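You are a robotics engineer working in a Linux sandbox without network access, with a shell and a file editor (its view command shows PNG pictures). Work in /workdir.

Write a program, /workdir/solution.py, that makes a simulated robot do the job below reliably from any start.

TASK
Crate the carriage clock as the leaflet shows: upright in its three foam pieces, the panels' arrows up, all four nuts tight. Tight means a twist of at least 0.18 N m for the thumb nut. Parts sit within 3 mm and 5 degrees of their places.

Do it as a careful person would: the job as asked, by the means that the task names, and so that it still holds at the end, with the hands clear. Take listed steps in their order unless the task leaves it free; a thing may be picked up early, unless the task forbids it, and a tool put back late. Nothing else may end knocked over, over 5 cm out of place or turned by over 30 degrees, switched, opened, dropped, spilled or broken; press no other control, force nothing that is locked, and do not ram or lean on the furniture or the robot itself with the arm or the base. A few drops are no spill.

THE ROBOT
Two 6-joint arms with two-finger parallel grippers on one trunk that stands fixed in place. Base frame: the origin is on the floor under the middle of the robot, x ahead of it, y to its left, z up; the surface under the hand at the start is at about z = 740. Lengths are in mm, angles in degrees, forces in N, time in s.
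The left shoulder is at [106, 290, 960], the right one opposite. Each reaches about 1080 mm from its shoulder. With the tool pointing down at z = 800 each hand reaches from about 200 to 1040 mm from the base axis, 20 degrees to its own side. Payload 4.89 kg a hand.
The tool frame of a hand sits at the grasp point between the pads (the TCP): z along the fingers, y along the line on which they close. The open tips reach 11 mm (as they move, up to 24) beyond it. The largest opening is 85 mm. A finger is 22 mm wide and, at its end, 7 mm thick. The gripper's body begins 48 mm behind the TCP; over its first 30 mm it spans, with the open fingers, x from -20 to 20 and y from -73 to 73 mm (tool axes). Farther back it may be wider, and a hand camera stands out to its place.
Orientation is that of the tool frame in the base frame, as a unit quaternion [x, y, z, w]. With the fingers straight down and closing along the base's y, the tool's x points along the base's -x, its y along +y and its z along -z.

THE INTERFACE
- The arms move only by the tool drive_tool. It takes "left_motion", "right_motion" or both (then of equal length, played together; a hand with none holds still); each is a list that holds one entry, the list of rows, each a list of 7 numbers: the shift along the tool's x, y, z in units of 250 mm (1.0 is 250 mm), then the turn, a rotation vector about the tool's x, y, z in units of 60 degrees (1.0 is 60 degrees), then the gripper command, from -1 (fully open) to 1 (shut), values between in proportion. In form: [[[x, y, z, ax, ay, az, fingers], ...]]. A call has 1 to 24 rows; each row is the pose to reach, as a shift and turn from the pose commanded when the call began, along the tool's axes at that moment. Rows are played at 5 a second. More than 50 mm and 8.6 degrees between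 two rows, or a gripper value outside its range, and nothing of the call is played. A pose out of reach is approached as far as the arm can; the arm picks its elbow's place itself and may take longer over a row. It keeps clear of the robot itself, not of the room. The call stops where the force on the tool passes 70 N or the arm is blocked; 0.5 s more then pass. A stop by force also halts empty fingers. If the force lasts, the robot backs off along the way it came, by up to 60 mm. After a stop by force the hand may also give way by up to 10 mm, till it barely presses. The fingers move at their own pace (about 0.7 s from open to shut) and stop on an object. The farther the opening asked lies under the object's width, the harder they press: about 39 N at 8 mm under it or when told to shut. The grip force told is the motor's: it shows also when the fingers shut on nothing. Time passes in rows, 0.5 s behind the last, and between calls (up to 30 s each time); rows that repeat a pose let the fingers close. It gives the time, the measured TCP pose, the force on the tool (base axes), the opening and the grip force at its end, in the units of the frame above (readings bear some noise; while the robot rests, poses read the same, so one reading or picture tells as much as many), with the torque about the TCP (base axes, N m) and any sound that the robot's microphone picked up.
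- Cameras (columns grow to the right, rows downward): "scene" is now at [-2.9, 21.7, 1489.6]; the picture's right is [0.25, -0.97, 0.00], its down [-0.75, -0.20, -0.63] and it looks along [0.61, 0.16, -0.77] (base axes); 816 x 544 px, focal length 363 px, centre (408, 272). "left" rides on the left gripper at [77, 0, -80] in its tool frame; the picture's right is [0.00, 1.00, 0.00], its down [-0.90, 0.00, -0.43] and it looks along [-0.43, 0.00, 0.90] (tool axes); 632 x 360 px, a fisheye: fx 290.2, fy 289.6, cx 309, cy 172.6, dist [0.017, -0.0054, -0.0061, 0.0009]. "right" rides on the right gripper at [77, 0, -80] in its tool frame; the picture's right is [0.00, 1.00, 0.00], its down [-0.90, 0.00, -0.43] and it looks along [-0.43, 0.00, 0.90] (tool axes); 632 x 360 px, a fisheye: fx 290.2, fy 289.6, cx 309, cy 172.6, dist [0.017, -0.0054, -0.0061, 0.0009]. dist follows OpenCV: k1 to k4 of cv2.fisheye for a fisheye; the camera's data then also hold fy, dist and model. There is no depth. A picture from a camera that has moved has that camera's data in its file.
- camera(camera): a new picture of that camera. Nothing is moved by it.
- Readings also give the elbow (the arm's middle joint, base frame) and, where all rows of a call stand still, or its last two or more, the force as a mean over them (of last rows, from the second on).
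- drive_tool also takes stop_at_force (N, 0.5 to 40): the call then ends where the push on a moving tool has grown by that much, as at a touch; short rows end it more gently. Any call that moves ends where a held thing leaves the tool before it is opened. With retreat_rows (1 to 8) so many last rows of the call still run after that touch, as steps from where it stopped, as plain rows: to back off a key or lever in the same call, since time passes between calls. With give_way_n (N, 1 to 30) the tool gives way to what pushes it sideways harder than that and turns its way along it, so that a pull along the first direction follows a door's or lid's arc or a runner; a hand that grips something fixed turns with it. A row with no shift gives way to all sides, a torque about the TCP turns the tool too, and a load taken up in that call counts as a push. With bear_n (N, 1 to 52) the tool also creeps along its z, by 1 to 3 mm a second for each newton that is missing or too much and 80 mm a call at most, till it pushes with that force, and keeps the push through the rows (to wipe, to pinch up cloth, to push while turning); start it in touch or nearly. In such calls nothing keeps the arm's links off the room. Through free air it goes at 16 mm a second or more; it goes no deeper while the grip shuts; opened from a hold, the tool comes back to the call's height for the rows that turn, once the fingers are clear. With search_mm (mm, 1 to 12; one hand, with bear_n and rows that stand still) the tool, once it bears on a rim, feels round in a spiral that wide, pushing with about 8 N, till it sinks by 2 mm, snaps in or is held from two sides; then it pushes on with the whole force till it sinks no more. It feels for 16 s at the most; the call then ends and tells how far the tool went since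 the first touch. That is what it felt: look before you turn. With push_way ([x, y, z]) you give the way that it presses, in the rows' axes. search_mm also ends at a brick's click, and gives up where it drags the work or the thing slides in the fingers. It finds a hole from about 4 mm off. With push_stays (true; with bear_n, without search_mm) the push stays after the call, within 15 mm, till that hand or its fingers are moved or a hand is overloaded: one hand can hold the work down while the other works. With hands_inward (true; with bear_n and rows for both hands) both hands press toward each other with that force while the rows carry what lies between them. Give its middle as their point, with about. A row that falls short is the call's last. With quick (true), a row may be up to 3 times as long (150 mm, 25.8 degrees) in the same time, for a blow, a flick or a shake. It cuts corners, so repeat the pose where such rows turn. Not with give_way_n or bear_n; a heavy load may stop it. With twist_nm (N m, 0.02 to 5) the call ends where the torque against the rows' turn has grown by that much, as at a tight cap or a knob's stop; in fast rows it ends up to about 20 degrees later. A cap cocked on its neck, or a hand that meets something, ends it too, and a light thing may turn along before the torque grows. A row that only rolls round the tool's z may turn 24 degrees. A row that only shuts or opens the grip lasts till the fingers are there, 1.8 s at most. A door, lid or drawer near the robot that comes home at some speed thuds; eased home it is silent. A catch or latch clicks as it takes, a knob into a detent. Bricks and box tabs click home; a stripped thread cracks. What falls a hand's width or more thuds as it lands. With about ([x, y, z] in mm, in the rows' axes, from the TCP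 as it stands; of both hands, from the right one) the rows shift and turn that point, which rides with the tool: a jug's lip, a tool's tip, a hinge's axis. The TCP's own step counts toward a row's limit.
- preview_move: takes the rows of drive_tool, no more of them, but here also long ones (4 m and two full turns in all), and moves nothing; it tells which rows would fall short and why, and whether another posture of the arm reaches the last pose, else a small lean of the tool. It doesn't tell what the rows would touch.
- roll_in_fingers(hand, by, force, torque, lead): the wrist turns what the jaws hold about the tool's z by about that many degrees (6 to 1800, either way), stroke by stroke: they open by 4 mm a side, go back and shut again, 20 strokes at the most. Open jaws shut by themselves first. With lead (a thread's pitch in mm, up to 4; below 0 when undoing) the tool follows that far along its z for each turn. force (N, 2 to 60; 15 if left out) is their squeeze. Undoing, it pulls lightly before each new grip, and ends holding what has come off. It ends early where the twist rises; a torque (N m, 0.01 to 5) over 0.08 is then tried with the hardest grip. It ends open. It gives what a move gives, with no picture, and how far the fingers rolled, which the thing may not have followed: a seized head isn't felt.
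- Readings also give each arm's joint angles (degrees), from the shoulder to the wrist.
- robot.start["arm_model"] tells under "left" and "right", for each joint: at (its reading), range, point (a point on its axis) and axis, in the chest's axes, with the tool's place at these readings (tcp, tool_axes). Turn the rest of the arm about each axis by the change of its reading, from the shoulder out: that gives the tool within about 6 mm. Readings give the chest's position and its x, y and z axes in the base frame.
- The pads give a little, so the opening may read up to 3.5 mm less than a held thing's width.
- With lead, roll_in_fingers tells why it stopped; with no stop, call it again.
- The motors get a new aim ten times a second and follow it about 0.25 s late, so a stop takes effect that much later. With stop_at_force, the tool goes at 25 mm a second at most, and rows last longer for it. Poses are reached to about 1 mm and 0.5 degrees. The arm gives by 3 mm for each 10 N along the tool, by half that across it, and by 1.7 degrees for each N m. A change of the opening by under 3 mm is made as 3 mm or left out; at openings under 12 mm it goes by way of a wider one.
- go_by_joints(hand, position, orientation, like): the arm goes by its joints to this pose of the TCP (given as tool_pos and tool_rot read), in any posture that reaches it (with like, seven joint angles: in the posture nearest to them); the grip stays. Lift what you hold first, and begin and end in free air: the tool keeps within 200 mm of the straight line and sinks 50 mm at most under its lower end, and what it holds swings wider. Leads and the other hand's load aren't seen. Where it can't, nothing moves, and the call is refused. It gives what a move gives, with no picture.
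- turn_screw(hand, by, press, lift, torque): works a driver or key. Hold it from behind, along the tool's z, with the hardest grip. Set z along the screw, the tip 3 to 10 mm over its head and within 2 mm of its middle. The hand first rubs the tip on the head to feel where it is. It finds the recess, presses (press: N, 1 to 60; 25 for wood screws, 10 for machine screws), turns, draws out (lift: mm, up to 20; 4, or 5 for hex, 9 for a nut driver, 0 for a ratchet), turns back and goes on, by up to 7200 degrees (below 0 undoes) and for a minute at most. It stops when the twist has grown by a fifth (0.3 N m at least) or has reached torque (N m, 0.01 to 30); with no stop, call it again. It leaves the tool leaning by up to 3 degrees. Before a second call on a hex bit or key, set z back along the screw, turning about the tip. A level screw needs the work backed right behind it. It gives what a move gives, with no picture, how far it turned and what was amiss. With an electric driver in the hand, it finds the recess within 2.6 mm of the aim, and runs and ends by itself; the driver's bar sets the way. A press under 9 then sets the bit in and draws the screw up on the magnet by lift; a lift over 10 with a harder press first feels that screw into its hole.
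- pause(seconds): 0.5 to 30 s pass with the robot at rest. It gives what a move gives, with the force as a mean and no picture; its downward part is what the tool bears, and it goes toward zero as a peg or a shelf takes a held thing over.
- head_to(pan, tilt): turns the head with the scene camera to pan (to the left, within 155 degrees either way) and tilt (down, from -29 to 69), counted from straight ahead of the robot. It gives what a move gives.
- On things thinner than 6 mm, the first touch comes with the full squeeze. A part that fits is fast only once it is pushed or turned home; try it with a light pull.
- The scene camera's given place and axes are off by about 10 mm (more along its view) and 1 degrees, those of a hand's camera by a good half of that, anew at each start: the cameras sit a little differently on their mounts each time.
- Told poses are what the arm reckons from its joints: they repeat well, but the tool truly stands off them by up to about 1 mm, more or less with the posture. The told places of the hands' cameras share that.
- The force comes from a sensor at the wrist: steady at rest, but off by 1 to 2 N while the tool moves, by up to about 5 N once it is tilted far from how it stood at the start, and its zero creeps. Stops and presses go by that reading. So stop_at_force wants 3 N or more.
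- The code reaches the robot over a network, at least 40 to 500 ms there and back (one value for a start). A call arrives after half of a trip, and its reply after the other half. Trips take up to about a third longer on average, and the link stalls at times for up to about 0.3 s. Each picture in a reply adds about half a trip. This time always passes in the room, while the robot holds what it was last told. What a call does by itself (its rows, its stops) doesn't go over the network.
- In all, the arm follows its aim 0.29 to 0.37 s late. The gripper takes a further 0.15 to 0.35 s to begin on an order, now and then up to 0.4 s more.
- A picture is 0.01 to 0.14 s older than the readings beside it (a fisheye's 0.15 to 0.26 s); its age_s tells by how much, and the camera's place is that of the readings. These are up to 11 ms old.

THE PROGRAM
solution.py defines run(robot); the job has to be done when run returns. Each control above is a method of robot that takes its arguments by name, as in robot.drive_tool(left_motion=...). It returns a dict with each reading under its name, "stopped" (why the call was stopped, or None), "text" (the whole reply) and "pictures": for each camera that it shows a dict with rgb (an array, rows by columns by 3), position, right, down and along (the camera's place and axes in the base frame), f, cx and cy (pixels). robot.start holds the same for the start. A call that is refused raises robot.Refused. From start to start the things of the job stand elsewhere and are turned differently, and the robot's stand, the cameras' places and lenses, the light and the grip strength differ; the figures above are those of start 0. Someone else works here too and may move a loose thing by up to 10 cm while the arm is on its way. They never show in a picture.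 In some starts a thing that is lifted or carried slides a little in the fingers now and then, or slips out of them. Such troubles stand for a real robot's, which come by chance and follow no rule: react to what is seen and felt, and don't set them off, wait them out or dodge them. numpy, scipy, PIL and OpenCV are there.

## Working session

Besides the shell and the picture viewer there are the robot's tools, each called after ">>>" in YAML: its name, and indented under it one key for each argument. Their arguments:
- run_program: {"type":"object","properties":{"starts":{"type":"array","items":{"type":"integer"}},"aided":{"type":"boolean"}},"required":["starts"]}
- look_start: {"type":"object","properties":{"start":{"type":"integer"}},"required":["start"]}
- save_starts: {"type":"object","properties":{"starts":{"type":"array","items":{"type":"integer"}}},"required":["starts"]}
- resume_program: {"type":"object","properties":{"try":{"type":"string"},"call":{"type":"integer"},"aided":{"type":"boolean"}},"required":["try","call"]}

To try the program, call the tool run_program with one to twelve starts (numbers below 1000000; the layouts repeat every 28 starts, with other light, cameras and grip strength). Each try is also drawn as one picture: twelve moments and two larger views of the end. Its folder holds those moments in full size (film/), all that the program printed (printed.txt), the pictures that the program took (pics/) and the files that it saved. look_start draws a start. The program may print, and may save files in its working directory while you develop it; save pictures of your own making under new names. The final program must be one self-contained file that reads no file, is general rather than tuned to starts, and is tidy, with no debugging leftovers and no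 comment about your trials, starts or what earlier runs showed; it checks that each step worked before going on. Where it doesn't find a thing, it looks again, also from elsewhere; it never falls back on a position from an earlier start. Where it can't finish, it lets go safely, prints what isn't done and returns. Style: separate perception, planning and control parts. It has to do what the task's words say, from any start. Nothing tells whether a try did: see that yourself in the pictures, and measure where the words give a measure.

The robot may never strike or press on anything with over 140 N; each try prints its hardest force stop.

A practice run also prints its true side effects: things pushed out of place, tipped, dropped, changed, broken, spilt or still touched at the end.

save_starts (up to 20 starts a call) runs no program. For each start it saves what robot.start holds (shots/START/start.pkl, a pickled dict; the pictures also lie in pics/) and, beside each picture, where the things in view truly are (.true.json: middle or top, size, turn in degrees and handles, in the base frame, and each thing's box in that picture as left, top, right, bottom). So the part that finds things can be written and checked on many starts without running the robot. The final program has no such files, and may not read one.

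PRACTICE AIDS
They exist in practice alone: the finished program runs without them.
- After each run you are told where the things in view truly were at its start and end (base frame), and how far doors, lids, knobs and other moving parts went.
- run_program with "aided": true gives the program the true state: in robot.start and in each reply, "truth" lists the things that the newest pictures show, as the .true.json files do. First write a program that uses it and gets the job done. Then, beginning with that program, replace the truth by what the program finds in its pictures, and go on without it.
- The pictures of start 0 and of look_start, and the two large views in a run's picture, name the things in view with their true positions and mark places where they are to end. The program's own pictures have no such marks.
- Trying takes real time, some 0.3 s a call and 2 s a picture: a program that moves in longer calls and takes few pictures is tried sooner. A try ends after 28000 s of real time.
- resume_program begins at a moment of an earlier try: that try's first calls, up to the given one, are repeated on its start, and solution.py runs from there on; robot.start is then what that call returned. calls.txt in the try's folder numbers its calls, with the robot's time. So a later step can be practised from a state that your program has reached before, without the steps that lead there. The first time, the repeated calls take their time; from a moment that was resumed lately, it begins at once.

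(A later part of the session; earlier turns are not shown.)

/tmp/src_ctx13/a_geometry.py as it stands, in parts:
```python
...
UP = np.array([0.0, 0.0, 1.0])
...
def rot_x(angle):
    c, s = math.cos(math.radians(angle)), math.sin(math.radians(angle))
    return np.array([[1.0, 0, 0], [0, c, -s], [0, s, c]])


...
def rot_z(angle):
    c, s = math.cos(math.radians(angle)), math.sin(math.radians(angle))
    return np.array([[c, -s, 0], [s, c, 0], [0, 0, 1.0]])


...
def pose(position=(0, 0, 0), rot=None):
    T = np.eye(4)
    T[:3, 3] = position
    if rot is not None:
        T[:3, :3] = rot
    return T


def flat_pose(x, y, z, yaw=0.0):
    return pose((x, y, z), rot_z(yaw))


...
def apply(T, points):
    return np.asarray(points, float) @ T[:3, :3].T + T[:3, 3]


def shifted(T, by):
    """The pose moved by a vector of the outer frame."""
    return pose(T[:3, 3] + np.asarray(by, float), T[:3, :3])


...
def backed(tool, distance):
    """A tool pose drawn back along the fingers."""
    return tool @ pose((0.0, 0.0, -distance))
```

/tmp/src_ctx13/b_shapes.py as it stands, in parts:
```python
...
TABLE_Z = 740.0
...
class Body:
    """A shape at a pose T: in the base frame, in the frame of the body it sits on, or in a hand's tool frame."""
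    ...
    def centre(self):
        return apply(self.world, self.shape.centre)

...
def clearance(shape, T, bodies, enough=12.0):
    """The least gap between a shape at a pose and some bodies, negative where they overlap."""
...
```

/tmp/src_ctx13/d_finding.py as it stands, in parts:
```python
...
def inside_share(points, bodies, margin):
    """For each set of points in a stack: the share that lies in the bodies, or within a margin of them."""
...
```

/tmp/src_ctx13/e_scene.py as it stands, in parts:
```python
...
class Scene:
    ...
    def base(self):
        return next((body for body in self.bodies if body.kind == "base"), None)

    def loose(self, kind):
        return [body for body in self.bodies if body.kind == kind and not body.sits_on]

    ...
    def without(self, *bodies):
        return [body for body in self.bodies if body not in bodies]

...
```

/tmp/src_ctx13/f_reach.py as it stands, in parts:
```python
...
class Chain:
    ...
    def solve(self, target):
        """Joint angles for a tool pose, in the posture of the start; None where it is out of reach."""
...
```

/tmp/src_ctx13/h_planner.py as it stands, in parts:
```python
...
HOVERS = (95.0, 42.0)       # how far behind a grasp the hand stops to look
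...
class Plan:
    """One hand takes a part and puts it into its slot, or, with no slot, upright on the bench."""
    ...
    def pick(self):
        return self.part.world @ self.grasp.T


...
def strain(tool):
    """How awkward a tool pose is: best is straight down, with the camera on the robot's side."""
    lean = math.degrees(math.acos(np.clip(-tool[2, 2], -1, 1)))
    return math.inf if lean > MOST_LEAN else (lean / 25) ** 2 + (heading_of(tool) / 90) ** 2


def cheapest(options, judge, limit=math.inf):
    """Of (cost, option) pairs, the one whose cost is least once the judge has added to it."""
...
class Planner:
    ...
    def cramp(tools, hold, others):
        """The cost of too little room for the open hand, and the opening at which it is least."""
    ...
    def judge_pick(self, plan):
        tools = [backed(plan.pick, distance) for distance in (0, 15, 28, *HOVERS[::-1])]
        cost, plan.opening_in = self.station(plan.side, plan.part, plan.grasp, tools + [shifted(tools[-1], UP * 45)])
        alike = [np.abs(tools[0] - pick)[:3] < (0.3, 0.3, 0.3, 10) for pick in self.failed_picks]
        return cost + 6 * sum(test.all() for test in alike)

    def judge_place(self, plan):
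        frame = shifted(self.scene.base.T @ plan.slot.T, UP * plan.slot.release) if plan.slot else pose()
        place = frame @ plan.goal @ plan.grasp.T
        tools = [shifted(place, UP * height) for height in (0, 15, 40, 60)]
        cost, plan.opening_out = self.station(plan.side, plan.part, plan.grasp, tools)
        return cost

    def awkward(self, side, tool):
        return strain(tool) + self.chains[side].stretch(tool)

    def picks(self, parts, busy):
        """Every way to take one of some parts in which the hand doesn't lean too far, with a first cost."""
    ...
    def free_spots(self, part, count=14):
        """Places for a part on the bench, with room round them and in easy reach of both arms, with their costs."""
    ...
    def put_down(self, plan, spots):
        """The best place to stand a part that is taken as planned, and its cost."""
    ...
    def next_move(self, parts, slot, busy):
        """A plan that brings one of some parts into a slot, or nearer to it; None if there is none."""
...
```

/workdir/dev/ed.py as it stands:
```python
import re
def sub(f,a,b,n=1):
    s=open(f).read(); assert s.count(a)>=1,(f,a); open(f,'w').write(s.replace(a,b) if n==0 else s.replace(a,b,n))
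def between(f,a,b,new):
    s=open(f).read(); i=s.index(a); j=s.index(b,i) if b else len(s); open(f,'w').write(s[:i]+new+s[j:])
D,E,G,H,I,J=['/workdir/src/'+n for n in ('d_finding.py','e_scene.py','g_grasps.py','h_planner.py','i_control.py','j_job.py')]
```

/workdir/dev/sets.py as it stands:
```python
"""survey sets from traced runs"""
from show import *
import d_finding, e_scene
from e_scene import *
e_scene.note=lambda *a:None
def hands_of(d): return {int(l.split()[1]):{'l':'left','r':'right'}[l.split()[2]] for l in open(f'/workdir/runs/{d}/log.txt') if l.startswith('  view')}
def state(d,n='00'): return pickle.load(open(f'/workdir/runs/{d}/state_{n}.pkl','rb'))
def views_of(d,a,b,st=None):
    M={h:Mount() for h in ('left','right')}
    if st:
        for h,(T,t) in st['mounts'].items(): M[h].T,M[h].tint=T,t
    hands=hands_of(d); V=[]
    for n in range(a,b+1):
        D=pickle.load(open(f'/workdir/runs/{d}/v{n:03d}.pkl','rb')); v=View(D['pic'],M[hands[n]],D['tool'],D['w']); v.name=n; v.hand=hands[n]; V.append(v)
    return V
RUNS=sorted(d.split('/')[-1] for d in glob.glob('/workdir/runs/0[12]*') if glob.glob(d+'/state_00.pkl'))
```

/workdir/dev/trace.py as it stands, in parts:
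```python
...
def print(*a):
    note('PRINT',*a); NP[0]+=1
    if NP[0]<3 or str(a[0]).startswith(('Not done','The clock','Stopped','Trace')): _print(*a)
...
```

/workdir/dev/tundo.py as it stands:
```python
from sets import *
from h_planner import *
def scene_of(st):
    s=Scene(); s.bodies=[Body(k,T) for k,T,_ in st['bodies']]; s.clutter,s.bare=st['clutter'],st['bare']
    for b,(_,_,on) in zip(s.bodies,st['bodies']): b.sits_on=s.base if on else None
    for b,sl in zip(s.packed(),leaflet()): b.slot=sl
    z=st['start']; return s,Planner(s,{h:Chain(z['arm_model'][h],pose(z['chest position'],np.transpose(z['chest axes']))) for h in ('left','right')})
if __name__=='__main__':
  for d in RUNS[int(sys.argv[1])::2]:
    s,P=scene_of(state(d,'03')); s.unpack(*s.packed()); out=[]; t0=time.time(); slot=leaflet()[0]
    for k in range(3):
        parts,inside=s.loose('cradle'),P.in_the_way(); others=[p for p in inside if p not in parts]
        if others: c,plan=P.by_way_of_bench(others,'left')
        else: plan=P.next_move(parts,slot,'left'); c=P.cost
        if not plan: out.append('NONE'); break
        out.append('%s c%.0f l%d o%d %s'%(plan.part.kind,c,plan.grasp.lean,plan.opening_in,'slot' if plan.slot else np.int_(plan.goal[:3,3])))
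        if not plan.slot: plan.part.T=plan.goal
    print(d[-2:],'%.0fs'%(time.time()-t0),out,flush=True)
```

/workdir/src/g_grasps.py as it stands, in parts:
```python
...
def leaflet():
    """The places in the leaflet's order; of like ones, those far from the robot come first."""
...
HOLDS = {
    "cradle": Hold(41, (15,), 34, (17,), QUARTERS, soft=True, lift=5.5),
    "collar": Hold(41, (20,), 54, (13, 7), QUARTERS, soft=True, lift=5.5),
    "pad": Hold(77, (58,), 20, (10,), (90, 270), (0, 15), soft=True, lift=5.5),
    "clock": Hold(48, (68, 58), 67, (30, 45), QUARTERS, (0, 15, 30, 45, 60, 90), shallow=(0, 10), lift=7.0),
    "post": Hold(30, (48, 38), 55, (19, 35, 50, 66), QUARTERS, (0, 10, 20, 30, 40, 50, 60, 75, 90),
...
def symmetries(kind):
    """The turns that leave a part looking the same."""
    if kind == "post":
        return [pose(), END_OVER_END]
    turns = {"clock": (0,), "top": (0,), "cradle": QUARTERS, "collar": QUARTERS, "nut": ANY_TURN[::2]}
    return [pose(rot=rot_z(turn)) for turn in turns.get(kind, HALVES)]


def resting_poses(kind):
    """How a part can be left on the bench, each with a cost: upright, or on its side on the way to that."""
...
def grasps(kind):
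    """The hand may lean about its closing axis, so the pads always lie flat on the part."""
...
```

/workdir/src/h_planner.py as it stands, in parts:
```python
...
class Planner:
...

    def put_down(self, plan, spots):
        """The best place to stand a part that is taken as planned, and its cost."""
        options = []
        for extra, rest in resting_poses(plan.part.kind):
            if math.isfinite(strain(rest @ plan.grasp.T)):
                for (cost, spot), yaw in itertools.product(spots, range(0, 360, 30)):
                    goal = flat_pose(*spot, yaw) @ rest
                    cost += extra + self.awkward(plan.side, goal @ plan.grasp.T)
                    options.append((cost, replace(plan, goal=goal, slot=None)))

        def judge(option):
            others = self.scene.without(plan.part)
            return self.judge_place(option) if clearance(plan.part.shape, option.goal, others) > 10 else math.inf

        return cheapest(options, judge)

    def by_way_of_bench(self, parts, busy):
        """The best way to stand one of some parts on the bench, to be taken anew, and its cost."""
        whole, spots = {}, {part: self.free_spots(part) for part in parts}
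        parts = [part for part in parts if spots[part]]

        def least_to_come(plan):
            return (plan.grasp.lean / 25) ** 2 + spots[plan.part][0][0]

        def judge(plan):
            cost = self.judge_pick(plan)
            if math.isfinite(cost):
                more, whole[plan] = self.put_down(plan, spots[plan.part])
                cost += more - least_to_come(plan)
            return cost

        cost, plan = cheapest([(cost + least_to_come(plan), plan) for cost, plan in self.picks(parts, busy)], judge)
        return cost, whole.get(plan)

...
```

```bash
cd /workdir; cat > dev/tlying.py <<'EOF'
from tundo import *
kind=sys.argv[1]; idx={'clock':1,'bar':13,'top':12,'post':4,'nut':16,'pad':11,'collar':2}[kind]
runs=[d for d in RUNS if os.path.exists(f'/workdir/runs/{d}/state_{idx:02d}.pkl') and d[:3] in('022','026','027','019')]
rng=np.random.default_rng(int(sys.argv[2])); bad=0; n=0
for d in runs[int(sys.argv[2])::2]:
  for trial in range(2):
    try: s,P=scene_of(state(d,f'{idx:02d}'))
    except Exception as e: continue
    if not s.loose(kind): continue
    part=s.loose(kind)[0]; slot=leaflet()[idx]; home=part.centre.copy()
    for _ in range(300):
        R=rot_z(rng.uniform(0,360))@(rot_x(90) if kind in('clock','post','nut','bar') else rot_x(180))@rot_z(90*rng.integers(4) if kind!='bar' else 0)
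        T=pose(rot=R)@pose(-part.shape.centre); T=shifted(T,-UP*apply(T,part.shape.hull)[:,2].min())
        at=home+(s.base.centre-home)*(rng.uniform(0.5,1) if trial else 0)+rng.normal(size=3)*40
        T=shifted(T,(at[0],at[1],TABLE_Z))
        if clearance(part.shape,T,s.without(part))>3 and inside_share(apply(T,part.shape.inner)[None],s.without(part),0)[0]==0: break
    part.T=T; out=[]; t0=time.time(); at=np.int_(part.centre)
    for k in range(5):
        plan=P.next_move([part],slot,'left')
        if not plan: out.append('NONE'); break
        out.append('c%.0f l%d %s'%(P.cost,plan.grasp.lean,'slot' if plan.slot else 'up' if abs(plan.goal[2,2])>.9 else 'side'))
        if plan.slot: break
        plan.part.T=plan.goal
    n+=1; bad+=not out[-1].endswith('slot')
    print(d,at,np.int_(s.base.centre[:2]),'%.0fs'%(time.time()-t0),out,flush=True)
print(bad,'of',n)
EOF
(dev/py dev/tlying.py clock 0 > /tmp/l0.txt 2>&1 & dev/py dev/tlying.py clock 1 > /tmp/l1.txt 2>&1; wait); cat /tmp/l0.txt /tmp/l1.txt | awk '{print}' | cut -c1-170
```

```text
Traceback (most recent call last):
  File "/workdir/dev/tlying.py", line 3, in <module>
    runs=[d for d in RUNS if os.path.exists(f'/workdir/runs/{d}/state_{idx:02d}.pkl') and d[:3] in('022','026','027','019')]
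                             ^^
NameError: name 'os' is not defined. Did you forget to import 'os'?
Traceback (most recent call last):
  File "/workdir/dev/tlying.py", line 3, in <module>
    runs=[d for d in RUNS if os.path.exists(f'/workdir/runs/{d}/state_{idx:02d}.pkl') and d[:3] in('022','026','027','019')]
                             ^^
NameError: name 'os' is not defined. Did you forget to import 'os'?
```

```bash
cd /workdir; sed -i '1a import os' dev/tlying.py; (dev/py dev/tlying.py clock 0 > /tmp/l0.txt 2>&1 & dev/py dev/tlying.py clock 1 > /tmp/l1.txt 2>&1; wait); cat /tmp/l0.txt /tmp/l1.txt | cut -c1-150 | grep -v "\['c[0-9]* l-*[0-9]* up', 'c[0-9]* l0 slot'\]"
```

```text
019_start56 [596 400 763] [577 220] 0s ['c18 l-90 side', 'c11 l-45 up', 'c1 l0 slot']
019_start60 [526 328 763] [571 204] 2s ['c22 l90 side', 'c18 l90 side', 'c18 l90 side', 'c18 l90 side', 'c18 l90 side']
019_start65 [575 244 763] [575  95] 2s ['c18 l-90 side', 'c10 l-45 up', 'c3 l0 slot']
019_start69 [754 293 763] [675 145] 1s ['c19 l-90 side', 'c10 l-45 up', 'c3 l0 slot']
022_start74 [674 217 763] [625  94] 0s ['NONE']
022_start82 [662 261 763] [575 144] 0s ['c31 l90 side', 'c11 l60 up', 'c2 l0 slot']
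026_start129 [741 209 763] [672  65] 4s ['c19 l90 side', 'c15 l60 up', 'c3 l0 slot']
026_start139 [578 354 763] [524 194] 1s ['c18 l-90 side', 'c11 l-45 up', 'c1 l0 slot']
026_start139 [587 338 763] [524 194] 1s ['c19 l-90 side', 'c11 l-45 up', 'c1 l0 slot']
027_start145 [605 336 763] [574 194] 2s ['c19 l90 side', 'c18 l90 side', 'c18 l90 side', 'c18 l90 side', 'c18 l90 side']
027_start145 [578 318 763] [574 194] 2s ['c23 l90 side', 'c18 l90 side', 'c18 l90 side', 'c18 l90 side', 'c18 l90 side']
027_start153 [721 271 763] [675 144] 1s ['c20 l-90 side', 'c11 l-45 up', 'c2 l0 slot']
4 of 36
019_start57 [540 224 763] [575  95] 0s ['c20 l-90 side', 'c10 l-45 up', 'c1 l0 slot']
019_start59 [621 326 763] [675 145] 7s ['c18 l-90 side', 'c12 l-45 up', 'c4 l0 slot']
019_start61 [598 353 763] [575 194] 1s ['c19 l-90 side', 'c11 l-45 up', 'c2 l0 slot']
019_start61 [707 336 763] [575 194] 2s ['c24 l90 side', 'c18 l90 side', 'c18 l90 side', 'c18 l90 side', 'c18 l90 side']
019_start64 [615 411 763] [566   5] 0s ['NONE']
019_start70 [824 226 763] [725  95] 1s ['c27 l-90 side', 'c11 l-45 up', 'c2 l0 slot']
022_start83 [517 339 763] [525 194] 6s ['c18 l-90 side', 'c18 l-90 side', 'c18 l-90 side', 'c18 l-90 side', 'c18 l-90 side']
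026_start113 [645 242 763] [575  95] 1s ['c18 l90 side', 'c17 l90 side', 'c17 l90 side', 'c17 l90 side', 'c17 l90 side']
026_start118 [741 206 763] [724  44] 2s ['c19 l-90 side', 'c16 l-60 up', 'c3 l0 slot']
026_start120 [543 148 763] [567   5] 0s ['c19 l-90 side', 'c10 l-45 up', 'c3 l0 slot']
026_start124 [621 177 763] [625  45] 0s ['c19 l90 side', 'c11 l60 up', 'c1 l0 slot']
027_start144 [534 359 763] [570 204] 4s ['c19 l-90 side', 'c11 l-45 up', 'c3 l0 slot']
027_start149 [591 214 763] [574  94] 0s ['NONE']
5 of 34
```

```bash
cd /workdir; cat > /tmp/e2.py <<'EOF'
from ed import *
sub(H,'''        """The best place to stand a part that is taken as planned, and its cost."""
        options = []
''','''        """The best place to stand a part that is taken as planned, or to lay it with its top toward the robot."""
        options, turns = [], np.array(symmetries(plan.part.kind))
''')
sub(H,'''                    cost += extra + self.awkward(plan.side, goal @ plan.grasp.T)
''','''                    cost += extra * (1.3 + 0.3 * (goal @ turns)[:, 0, 2].min())
                    cost += self.awkward(plan.side, goal @ plan.grasp.T)
''')
EOF
dev/py /tmp/e2.py
sed -i "s/        if not plan: out.append('NONE'); break/        if not plan: out.append('NONE'); out.append([(b.kind,round(clearance(part.shape,part.T,[b],40))) for b in s.without(part) if clearance(part.shape,part.T,[b],40)<40]); out.append(str(np.round(part.T[:3,2],1))); break/" dev/tlying.py
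(dev/py dev/tlying.py clock 0 > /tmp/l0.txt 2>&1 & dev/py dev/tlying.py clock 1 > /tmp/l1.txt 2>&1; wait); cat /tmp/l0.txt /tmp/l1.txt | cut -c1-150 | grep -v "\['c[0-9]* l-*[0-9]* up', 'c[0-9]* l0 slot'\]"
```

```text
019_start56 [596 400 763] [577 220] 1s ['c19 l90 side', 'c17 l90 side', 'c17 l90 side', 'c17 l90 side', 'c17 l90 side']
019_start60 [526 328 763] [571 204] 1s ['c22 l90 side', 'c18 l90 side', 'c18 l90 side', 'c18 l90 side', 'c18 l90 side']
019_start65 [575 244 763] [575  95] 10s ['c18 l90 side', 'c17 l90 side', 'c17 l90 side', 'c17 l90 side', 'c17 l90 side']
019_start69 [754 293 763] [675 145] 1s ['c23 l-90 side', 'c11 l45 up', 'c3 l0 slot']
022_start74 [674 217 763] [625  94] 0s ['NONE', [('base', 7), ('cradle', 28)], '[-1.  -0.3  0. ]']
022_start82 [662 261 763] [575 144] 0s ['c31 l90 side', 'c11 l60 up', 'c2 l0 slot']
026_start129 [741 209 763] [672  65] 1s ['c19 l90 side', 'c14 l45 up', 'c3 l0 slot']
026_start139 [578 354 763] [524 194] 1s ['c20 l90 side', 'c18 l90 side', 'c18 l90 side', 'c18 l90 side', 'c18 l90 side']
026_start139 [587 338 763] [524 194] 1s ['c21 l90 side', 'c18 l90 side', 'c18 l90 side', 'c18 l90 side', 'c18 l90 side']
027_start145 [605 336 763] [574 194] 1s ['c19 l90 side', 'c18 l90 side', 'c18 l90 side', 'c18 l90 side', 'c18 l90 side']
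027_start145 [578 318 763] [574 194] 1s ['c23 l90 side', 'c18 l90 side', 'c18 l90 side', 'c18 l90 side', 'c18 l90 side']
027_start153 [721 271 763] [675 144] 0s ['c22 l90 side', 'c15 l60 up', 'c4 l0 slot']
8 of 36
019_start57 [540 224 763] [575  95] 0s ['c24 l-90 side', 'c11 l60 up', 'c1 l0 slot']
019_start61 [598 353 763] [575 194] 1s ['c22 l-90 side', 'c18 l90 side', 'c18 l90 side', 'c18 l90 side', 'c18 l90 side']
019_start61 [707 336 763] [575 194] 1s ['c24 l90 side', 'c18 l90 side', 'c18 l90 side', 'c18 l90 side', 'c18 l90 side']
019_start64 [615 411 763] [566   5] 0s ['NONE', [('collar', 11), ('pad', 14)], '[-1.  -0.3  0. ]']
019_start70 [824 226 763] [725  95] 3s ['c30 l-90 side', 'c15 l60 up', 'c3 l0 slot']
022_start83 [517 339 763] [525 194] 2s ['c21 l-90 side', 'c18 l90 side', 'c18 l90 side', 'c18 l90 side', 'c18 l90 side']
026_start113 [645 242 763] [575  95] 1s ['c18 l90 side', 'c17 l90 side', 'c17 l90 side', 'c17 l90 side', 'c17 l90 side']
026_start118 [741 206 763] [724  44] 1s ['c21 l90 side', 'c16 l60 up', 'c4 l0 slot']
026_start120 [543 148 763] [567   5] 0s ['c22 l-90 side', 'c10 l45 up', 'c1 l0 slot']
026_start124 [621 177 763] [625  45] 0s ['c19 l90 side', 'c11 l60 up', 'c1 l0 slot']
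027_start144 [534 359 763] [570 204] 3s ['c20 l90 side', 'c18 l90 side', 'c18 l90 side', 'c18 l90 side', 'c18 l90 side']
027_start149 [591 214 763] [574  94] 0s ['NONE', [('base', 3), ('cradle', 26)], '[-0.9 -0.3  0. ]']
7 of 34
```

```bash
cd /workdir; cat src/f_reach.py; cat > /tmp/t1.py <<'EOF'
from tundo import *
s,P=scene_of(state('027_start145','01'))
part=s.loose('clock')[0]
part.T=pose((605,336,763),rot_z(100)@rot_x(90))@pose(-part.shape.centre)
slot=leaflet()[1]
for k in range(2):
    plan=P.next_move([part],slot,'left'); print(P.cost,plan.grasp.lean,np.int_(plan.goal[:3,3]),np.round(plan.goal[:3,2],2)); part.T=plan.goal
print([(round(c,1),np.int_(p)) for c,p in P.free_spots(part)])
pk=sorted(P.picks([part],'left'),key=lambda t:t[0]); spots=P.free_spots(part)
for c,pl in [x for x in pk if abs(x[1].grasp.lean)<70][:14]:
    tools = [backed(pl.pick, d) for d in (0, 15, 28, *HOVERS[::-1])]
    print(round(c,1),pl.side,pl.grasp.lean,np.round(pl.pick[:3,2],2),np.int_(pl.pick[:3,3]),P.cramp(tools,HOLDS['clock'],s.without(part)),P.judge_pick(pl),P.chains[pl.side].solve(pl.pick) is not None,P.put_down(pl,spots)[0])
EOF
dev/py /tmp/t1.py
```

```text
from e_scene import *


# ======================================================================
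# Planning: what the arms can reach
# ======================================================================

WRIST_BACK, WRIST_RADIUS = 242.0, 60.0


class Chain:
    """The kinematics of one arm, in the base frame."""

    MARGINS = np.array([5.0, 5.0, 14.0, 5.0, 5.0, 6.0])

    def __init__(self, model, chest):
        self.moving = [k for k, (low, high) in enumerate(model["range"]) if low < high]
        self.zero = np.array(model["at"])[self.moving]
        self.low, self.high = np.array(model["range"])[self.moving].T
        self.points = apply(chest, model["point"])[self.moving]
        self.axes = unit(np.array(model["axis"])[self.moving] @ chest[:3, :3].T)
        self.tool = chest @ pose(model["tcp"], np.transpose(model["tool_axes"]))
        self.yaw_signs = np.sign([self.axes[0, 2], -self.axes[5] @ self.tool[:3, 2]])
        self.shoulder = self.points[0]
        self.home = np.array([450.0, self.shoulder[1] / 2, 1000.0])

    def stretch(self, tool):
        """A rough cost of how far out and across the arm has to reach; infinite where it surely can't."""
        distance = np.linalg.norm(tool[:3, 3] - WRIST_BACK * tool[:3, 2] - self.shoulder)
        across = max(0.0, -tool[1, 3] * np.sign(self.shoulder[1]))
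        return math.inf if distance > 950 else (distance / 800) ** 4 + (across / 150) ** 2

    def wrist_points(self, joints):
        """Points along the middle of the wrist's links."""
        tool, points, _ = self.forward(joints)
        points[5] = backed(tool, WRIST_BACK)[:3, 3]
        return points_along(np.stack([points[2:5], points[3:6]], 1), 6).reshape(-1, 3)[3:]

    def forward(self, joints):
        """The tool's pose, and a point and the direction of each joint's axis."""
        turns = spin(self.axes * (joints - self.zero)[:, None])
        T, points, axes = np.eye(4), [], []
        for point, axis, turn in zip(self.points, self.axes, turns):
            points.append(apply(T, point))
            axes.append(T[:3, :3] @ axis)
            T = T @ pose(point - turn @ point, turn)
        return T @ self.tool, np.array(points), np.array(axes)

    def solve(self, target):
        """Joint angles for a tool pose, in the posture of the start; None where it is out of reach."""
        if math.isinf(self.stretch(target)):
            return None
        joints = self.zero.copy()
        joints[5] += self.yaw_signs[1] * wrap(heading_of(target) - heading_of(self.tool))
        for _ in range(25):
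            T, points, axes = self.forward(joints)
            error = np.concatenate([target[:3, 3] - T[:3, 3], 4 * rotvec_of(target[:3, :3] @ T[:3, :3].T)])
            if np.abs(error).max() < 1.0:
                joints[5] = wrap(joints[5])
                inside = (joints > self.low + self.MARGINS) & (joints < self.high - self.MARGINS)
                return joints if inside.all() else None
            J = np.vstack([np.radians(np.cross(axes, T[:3, 3] - points)).T, 4 * axes.T])
            step = np.linalg.solve(J.T @ J + 0.02 * np.eye(6), J.T @ error)
            joints = joints + step * min(1.0, 25.0 / np.abs(step).max())
            joints[2] = max(joints[2], 8.0)
        return None

    def turn_between(self, start, goal):
        """The change of heading that takes the wrist from one pose to another without unwinding."""
        turn = wrap(heading_of(goal) - heading_of(start))
        a, b = self.solve(start), self.solve(goal)
        if a is None or b is None:
            return turn
        by_joints = self.yaw_signs @ (b - a)[[0, 5]]
        return by_joints + wrap(turn - by_joints)

    def misses(self, waypoints):
        """How many poses on the way along some waypoints are out of reach."""
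        legs = [leg(a, b, self.turn_between(a, b), 44.0) for a, b in zip(waypoints, waypoints[1:])]
        return sum(self.solve(tool) is None for tools in legs for tool in tools[::-2])


def leg(start, goal, turn, step):
    """Tool poses along a straight line, eased at both ends, with the heading changing by the given turn."""
    heading, lean, swing = heading_of(start), lean_of(start), lean_of(goal) - lean_of(start)
    way = goal[:3, 3] - start[:3, 3]
    rows = max(np.linalg.norm(way) / step, (abs(turn) + np.linalg.norm(swing)) / 7.5)
    speeds = np.ones(max(1, math.ceil(rows)))
    if rows > 0.3:
        speeds = np.concatenate([[0.4], speeds, [0.4, 0.1]])
    return [tool_pose(start[:3, 3] + share * way, heading + share * turn, lean + share * swing)
            for share in np.cumsum(speeds) / speeds.sum()]
16.687884399132734 -45 [500 380 740] [0. 0. 1.]
3.268895507486662 0 [0 0 0] [0. 0. 1.]
[(np.float64(2.9), array([ 540, -380,  740])), (np.float64(3.0), array([ 500, -380,  740])), (np.float64(3.0), array([ 580, -380,  740])), (np.float64(3.0), array([580, 390, 740])), (np.float64(3.0), array([540, 380, 740])), (np.float64(3.0), array([500, 380, 740])), (np.float64(3.0), array([460, 380, 740])), (np.float64(3.0), array([ 460, -380,  740])), (np.float64(3.1), array([ 520, -410,  740])), (np.float64(3.1), array([ 560, -410,  740])), (np.float64(3.1), array([420, 360, 740])), (np.float64(3.1), array([ 610, -400,  740])), (np.float64(3.1), array([ 610, -360,  740])), (np.float64(3.1), array([ 480, -410,  740]))]
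0.9 left 0 [ 0.  0. -1.] [ 0  0 58] (inf, 0) inf False 3.2345613599219325
1.0 left 0 [ 0.  0. -1.] [ 0  0 43] (inf, 0) inf False 3.2665378346102507
1.4 left 15 [-0.26  0.   -0.97] [ 2  0 45] (inf, 0) inf False 3.7912369710158558
1.4 left -15 [ 0.26  0.   -0.97] [-2  0 45] (inf, 0) inf False 3.5127809153529697
1.5 left 15 [-0.26  0.   -0.97] [ 2  0 60] (inf, 0) inf False 3.5241503310420557
1.5 left -15 [ 0.26  0.   -0.97] [-2  0 60] (inf, 0) inf False 3.513933496839473
1.6 right 0 [ 0.  0. -1.] [ 0  0 58] (inf, 0) inf False 3.0709747846572424
1.7 right 0 [ 0.  0. -1.] [ 0  0 43] (inf, 0) inf False 3.068834923630622
1.9 left 0 [ 0.  0. -1.] [ 0  0 58] (inf, 0) inf False 3.2345613599219325
1.9 left 0 [ 0.  0. -1.] [ 0  0 58] (inf, 0) inf False 3.234561359921932
2.0 left 0 [ 0.  0. -1.] [ 0  0 43] (inf, 0) inf False 3.2665378346102507
2.0 left 0 [ 0.  0. -1.] [ 0  0 43] (inf, 0) inf False 3.2665378346102507
2.1 right 15 [-0.26  0.   -0.97] [ 2  0 45] (inf, 0) inf False 3.497598361825423
2.1 right -15 [ 0.26  0.   -0.97] [-2  0 45] (inf, 0) inf False 3.3832720659261235
```

```bash
cd /workdir; cat > /tmp/t1.py <<'EOF'
from tundo import *
s,P=scene_of(state('027_start145','01'))
part=s.loose('clock')[0]
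slot=leaflet()[1]
for yaw in range(0,360,45):
    part.T=pose((605,336,763),rot_z(yaw)@rot_x(90))@pose(-part.shape.centre)
    plan=P.next_move([part],slot,'left')
    if plan and plan.goal[2,2]<0.5: break
part.T=plan.goal; print(P.cost,plan.grasp.lean,np.int_(plan.goal[:3,3]),np.round(plan.goal[:3,2],2))
pk=sorted(P.picks([part],'left'),key=lambda t:t[0]); spots=P.free_spots(part)
for c,pl in [x for x in pk if abs(x[1].grasp.lean)<70][:14]:
    tools = [backed(pl.pick, d) for d in (0, 15, 28, *HOVERS[::-1])]
    print(round(c,1),pl.side,pl.grasp.lean,np.round(pl.pick[:3,2],2),np.int_(pl.pick[:3,3]),P.cramp(tools,HOLDS['clock'],s.without(part)),P.judge_pick(pl),P.chains[pl.side].solve(pl.pick) is not None,P.put_down(pl,spots)[0])
EOF
dev/py /tmp/t1.py
```

```text
19.897889002946705 90 [497 380 763] [-1.  0.  0.]
1.5 left 60 [ 0.5   0.   -0.87] [455 380 773] (0.0, 68) inf False 9.901694518153786
3.1 left 60 [ 0.5   0.   -0.87] [455 380 783] (0.0, 68) inf False 9.896094638189311
3.2 left 45 [ 0.71  0.   -0.71] [452 380 771] (0.0, 68) inf False 6.879947454720547
4.4 left 60 [ 0.5   0.   -0.87] [440 380 773] (0.0, 68) inf False 9.440683474555723
4.9 left 45 [ 0.71  0.   -0.71] [437 380 771] (0.0, 68) inf False 6.726530519521153
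4.9 left 45 [ 0.71  0.   -0.71] [452 380 781] (0.0, 68) inf False 6.888693523473673
5.5 left -60 [ 0.5   0.   -0.87] [455 380 773] (0.0, 68) inf False 22.36240946087366
5.8 left 30 [ 0.87 -0.   -0.5 ] [451 380 769] (inf, 0) inf False 5.164160769877533
6.1 left 60 [ 0.5   0.   -0.87] [440 380 783] (0.0, 68) inf False 9.548312469399002
6.5 left 30 [ 0.87 -0.   -0.5 ] [436 380 769] (inf, 0) inf False 4.819958219734639
6.6 left 45 [ 0.71  0.   -0.71] [437 380 781] (0.0, 68) inf False 6.888827083775626
7.1 left -60 [ 0.5   0.   -0.87] [455 380 783] (0.0, 68) inf False 22.01570010101585
7.2 left -45 [ 0.71  0.   -0.71] [452 380 771] (0.0, 68) inf False 6.768913670871565
7.4 left 30 [ 0.87 -0.   -0.5 ] [451 380 779] (inf, 0) inf False 5.19862075740487
```

```bash
cd /workdir; cat > /tmp/e2.py <<'EOF'
from ed import *
between(H,'    def put_down(self, plan, spots):','    def by_way_of_bench','''    def judge_regrasp(self, plan):
        """The cost, beyond the usual, of taking a part that was laid on its side so that it can be stood up."""
        laid = Body(plan.part.kind, plan.goal)
        options = [(self.awkward(plan.side, plan.goal @ grasp.T), Plan(plan.side, laid, grasp))
                   for grasp in grasps(laid.kind) if grasp.plain and 40 <= abs(grasp.lean) <= 50]
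        return max(0.0, cheapest(options, self.judge_pick)[0] - 6)

    def put_down(self, plan, spots):
        """The best place to leave a part that is taken as planned, and its cost."""
        options = []
        for extra, rest in resting_poses(plan.part.kind):
            if math.isfinite(strain(rest @ plan.grasp.T)):
                for (cost, spot), yaw in itertools.product(spots, range(0, 360, 30)):
                    goal = flat_pose(*spot, yaw) @ rest
                    cost += extra + self.awkward(plan.side, goal @ plan.grasp.T)
                    options.append((cost, replace(plan, goal=goal, slot=None)))

        def judge(option):
            if clearance(plan.part.shape, option.goal, self.scene.without(plan.part)) <= 10:
                return math.inf
            return self.judge_place(option) + (self.judge_regrasp(option) if abs(option.goal[2, 2]) < 0.5 else 0)

        return cheapest(options, judge)

''')
EOF
dev/py /tmp/e2.py
(dev/py dev/tlying.py clock 0 > /tmp/l0.txt 2>&1 & dev/py dev/tlying.py clock 1 > /tmp/l1.txt 2>&1; wait); cat /tmp/l0.txt /tmp/l1.txt | cut -c1-150 | grep -v "\['c[0-9]* l-*[0-9]* up', 'c[0-9]* l0 slot'\]"
```

```text
019_start56 [596 400 763] [577 220] 1s ['c18 l-90 side', 'c10 l-45 up', 'c1 l0 slot']
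019_start60 [526 328 763] [571 204] 2s ['c22 l90 side', 'c11 l45 up', 'c2 l0 slot']
019_start65 [575 244 763] [575  95] 2s ['c18 l-90 side', 'c10 l-45 up', 'c3 l0 slot']
019_start69 [754 293 763] [675 145] 1s ['c19 l-90 side', 'c10 l-45 up', 'c3 l0 slot']
022_start74 [674 217 763] [625  94] 0s ['NONE', [('base', 7), ('cradle', 28)], '[-1.  -0.3  0. ]']
022_start82 [662 261 763] [575 144] 1s ['c31 l90 side', 'c11 l45 up', 'c2 l0 slot']
026_start129 [741 209 763] [672  65] 4s ['c19 l90 side', 'c12 l45 up', 'c3 l0 slot']
026_start139 [578 354 763] [524 194] 1s ['c18 l-90 side', 'c11 l-45 up', 'c1 l0 slot']
026_start139 [587 338 763] [524 194] 1s ['c19 l-90 side', 'c11 l-45 up', 'c1 l0 slot']
027_start145 [605 336 763] [574 194] 2s ['c19 l90 side', 'c12 l45 up', 'c3 l0 slot']
027_start145 [578 318 763] [574 194] 2s ['c24 l90 side', 'c12 l45 up', 'c3 l0 slot']
027_start153 [721 271 763] [675 144] 2s ['c20 l-90 side', 'c11 l-45 up', 'c2 l0 slot']
1 of 36
019_start57 [540 224 763] [575  95] 0s ['c20 l-90 side', 'c10 l-45 up', 'c1 l0 slot']
019_start59 [621 326 763] [675 145] 12s ['c18 l-90 side', 'c12 l-45 up', 'c4 l0 slot']
019_start61 [598 353 763] [575 194] 3s ['c19 l-90 side', 'c11 l-45 up', 'c2 l0 slot']
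019_start61 [707 336 763] [575 194] 4s ['c24 l90 side', 'c11 l60 up', 'c2 l0 slot']
019_start64 [615 411 763] [566   5] 0s ['NONE', [('collar', 11), ('pad', 14)], '[-1.  -0.3  0. ]']
019_start70 [824 226 763] [725  95] 1s ['c27 l-90 side', 'c11 l-45 up', 'c2 l0 slot']
022_start83 [517 339 763] [525 194] 2s ['c19 l-90 side', 'c11 l45 up', 'c3 l0 slot']
026_start113 [645 242 763] [575  95] 1s ['c19 l90 side', 'c10 l45 up', 'c2 l0 slot']
026_start118 [741 206 763] [724  44] 7s ['c20 l-90 side', 'c12 l45 up', 'c4 l0 slot']
026_start120 [543 148 763] [567   5] 1s ['c19 l-90 side', 'c10 l-45 up', 'c3 l0 slot']
026_start124 [621 177 763] [625  45] 1s ['c19 l90 side', 'c11 l45 up', 'c2 l0 slot']
027_start144 [534 359 763] [570 204] 9s ['c19 l-90 side', 'c12 l-45 up', 'c3 l0 slot']
027_start149 [591 214 763] [574  94] 0s ['NONE', [('base', 3), ('cradle', 26)], '[-0.9 -0.3  0. ]']
2 of 34
```

```bash
cd /workdir; for k in post nut; do (dev/py dev/tlying.py $k 0 > /tmp/l0.txt 2>&1 & dev/py dev/tlying.py $k 1 > /tmp/l1.txt 2>&1; wait); echo == $k; cat /tmp/l0.txt /tmp/l1.txt | cut -c1-150 | grep -v "\['c[0-9]* l-*[0-9]* up', 'c[0-9]* l-*[0-9]* slot'\]"; done
```

```text
Still running in the background as job /tmp/bash_jobs.1000/4d4e8f44a16b (pid 8976).
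```

```bash
cat /tmp/bash_jobs.1000/4d4e8f44a16b/stdout; cat /tmp/l0.txt /tmp/l1.txt | cut -c1-150
```

```text
019_start56 [429 127 755] [577 219] 3s ['c12 l-50 up', 'c3 l0 slot']
019_start56 [484 115 755] [577 219] 3s ['c18 l90 side', 'c10 l-40 up', 'c2 l0 slot']
019_start58 [ 384 -115  755] [575  45] 16s ['c14 l-50 up', 'c2 l0 slot']
019_start58 [425   0 755] [575  45] 17s ['c13 l60 up', 'c3 l0 slot']
019_start60 [ 378 -152  755] [570 204] 4s ['c12 l50 up', 'c5 l0 slot']
019_start60 [414  55 755] [570 204] 3s ['c11 l40 up', 'c1 l0 slot']
019_start63 [471 -86 755] [678   3] 4s ['c11 l40 up', 'c4 l0 slot']
019_start63 [525 -59 755] [678   3] 12s ['c12 l40 up', 'c3 l0 slot']
019_start65 [ 627 -301  755] [575  94] 15s ['c16 l-40 up', 'c2 l0 slot']
019_start65 [697 -86 755] [575  94] 89s ['c16 l-40 up', 'c3 l0 slot']
019_start69 [ 728 -202  755] [675 144] 2s ['c13 l-40 up', 'c4 l0 slot']
019_start69 [674 137 755] [675 144] 2s ['NONE', [('base', -4), ('cradle', -3), ('clock', 9), ('collar', 31)], '[-1.   0.2  0. ]']
022_start74 [551 -47 755] [625  94] 78s ['c17 l-60 up', 'c4 l0 slot']
022_start74 [746 -22 755] [625  94] 180s ['c17 l-50 up', 'c2 l0 slot']
022_start82 [655  19 755] [574 144] 7s ['c18 l-60 up', 'c3 l0 slot']
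022_start82 [657  53 755] [574 144] 7s ['c18 l-60 up', 'c3 l0 slot']
022_start86 [362 -92 755] [574  44] 1s ['c11 l40 up', 'c3 l0 slot']
022_start86 [382 -63 755] [574  44] 3s ['c11 l40 up', 'c3 l0 slot']
026_start115 [516  96 755] [674 144] 99s ['c15 l60 up', 'c4 l0 slot']
026_start115 [505 115 755] [674 144] 53s ['c15 l60 up', 'c4 l0 slot']
026_start119 [532 -28 755] [677   4] 4s ['c11 l40 up', 'c3 l0 slot']
026_start119 [523 -54 755] [677   4] 3s ['c10 l40 up', 'c3 l0 slot']
026_start122 [446 -74 755] [524 146] 22s ['c20 l-60 up', 'c2 l0 slot']
026_start122 [658 109 755] [524 146] 10s ['c18 l50 up', 'c2 l0 slot']
026_start129 [ 476 -226  755] [672  65] 278s ['c17 l-60 up', 'c4 l0 slot']
026_start129 [613 -76 755] [672  65] 134s ['c17 l40 up', 'c5 l0 slot']
026_start135 [ 565 -166  755] [524 144] 2s ['c13 l-60 up', 'c3 l0 slot']
026_start135 [549 112 755] [524 144] 2s ['NONE', [('base', -7), ('bar', 28), ('bar', 16), ('cradle', -4), ('clock', 8), ('collar', 30)], '[-0.5  0.8  
026_start139 [ 441 -100  755] [524 194] 13s ['c19 l-30 up', 'c1 l0 slot']
026_start139 [447  50 755] [524 194] 7s ['c15 l-60 up', 'c3 l0 slot']
027_start143 [455  51 755] [674 145] 3s ['c10 l40 up', 'c3 l0 slot']
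019_start57 [ 475 -183  755] [574  95] 5s ['c20 l-60 up', 'c3 l0 slot']
019_start57 [ 576 -110  755] [574  95] 3s ['c14 l-50 up', 'c4 l0 slot']
019_start59 [517  61 755] [675 145] 148s ['c16 l40 up', 'c3 l0 slot']
019_start59 [541 163 755] [675 145] 118s ['c15 l50 up', 'c3 l0 slot']
019_start61 [558 -37 755] [574 194] 9s ['c17 l-60 up', 'c5 l0 slot']
019_start61 [722 101 755] [574 194] 17s ['c24 l-90 side', 'c11 l-50 up', 'c4 l0 slot']
019_start64 [ 660 -133  755] [567   5] 18s ['c18 l-50 up', 'c4 l0 slot']
019_start64 [ 691 -101  755] [567   5] 23s ['c19 l-40 up', 'c2 l0 slot']
019_start66 [531 -85 755] [524 145] 51s ['c20 l-60 up', 'c3 l0 slot']
019_start66 [525 179 755] [524 145] 2s ['NONE', [('base', -6), ('cradle', -3), ('clock', 9), ('collar', 30), ('post', 4)], '[1. 0. 0.]']
019_start70 [ 623 -198  755] [725  95] 58s ['c20 l40 up', 'c5 l0 slot']
019_start70 [562  11 755] [725  95] 97s ['c16 l40 up', 'c4 l0 slot']
022_start79 [ 523 -165  755] [524 144] 2s ['c17 l-60 up', 'c4 l0 slot']
022_start79 [684 113 755] [524 144] 16s ['c18 l-60 up', 'c3 l0 slot']
022_start83 [ 582 -197  755] [525 194] 1s ['c12 l-60 up', 'c4 l0 slot']
022_start83 [654 192 755] [525 194] 5s ['c18 l-30 up', 'c3 l0 slot']
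026_start113 [508 -55 755] [574  95] 6s ['c13 l-60 up', 'c1 l0 slot']
026_start113 [550  34 755] [574  95] 2s ['NONE', [('base', -6), ('bar', 28), ('cradle', -4), ('clock', 8), ('collar', 30)], '[-0.8 -0.6  0. ]']
026_start118 [ 618 -262  755] [724  45] 15s ['c19 l50 up', 'c6 l-10 slot']
026_start118 [747  56 755] [724  45] 2s ['NONE', [('base', -6), ('cradle', -4), ('clock', 8), ('collar', 30), ('post', 3)], '[0.9 0.5 0. ]']
026_start120 [ 691 -134  755] [566   5] 20s ['c19 l-50 up', 'c4 l0 slot']
026_start120 [554 -11 755] [566   5] 2s ['NONE', [('base', -4), ('cradle', -4), ('clock', 8), ('collar', 30)], '[0.9 0.4 0. ]']
026_start124 [ 406 -101  755] [624  45] 3s ['c11 l-50 up', 'c4 l0 slot']
026_start124 [577  -3 755] [624  45] 2s ['NONE', [('base', -5), ('cradle', -4), ('clock', 8), ('collar', 30)], '[0.6 0.8 0. ]']
026_start134 [ 648 -156  755] [529  59] 16s ['c15 l-50 up', 'c2 l0 slot']
026_start134 [677 -27 755] [529  59] 45s ['c20 l-50 up', 'c2 l0 slot']
026_start136 [ 308 -290  755] [577   0] 5s ['c12 l40 up', 'c2 l0 slot']
026_start136 [ 395 -137  755] [577   0] 10s ['c12 l-50 up', 'c3 l0 slot']
027_start140 [430  72 755] [578 221] 4s ['c13 l60 up', 'c1 l0 slot']
027_start140 [405 148 755] [578 221] 2s ['c12 l-50 up', 'c3 l0 slot']
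027_start144 [467  81 755] [570 204] 7s ['c12 l60 up', 'c3 l0 slot']
027_start144 [606 124 755] [570 204] 6s ['c14 l50 up', 'c2 l0 slot']
027_start153 [ 721 -191  755] [675 144] 1s ['c12 l-50 up', 'c7 l0 slot']
027_start153 [784  -8 755] [675 144] 42s ['c19 l50 up', 'c6 l0 slot']
5 of 34
```

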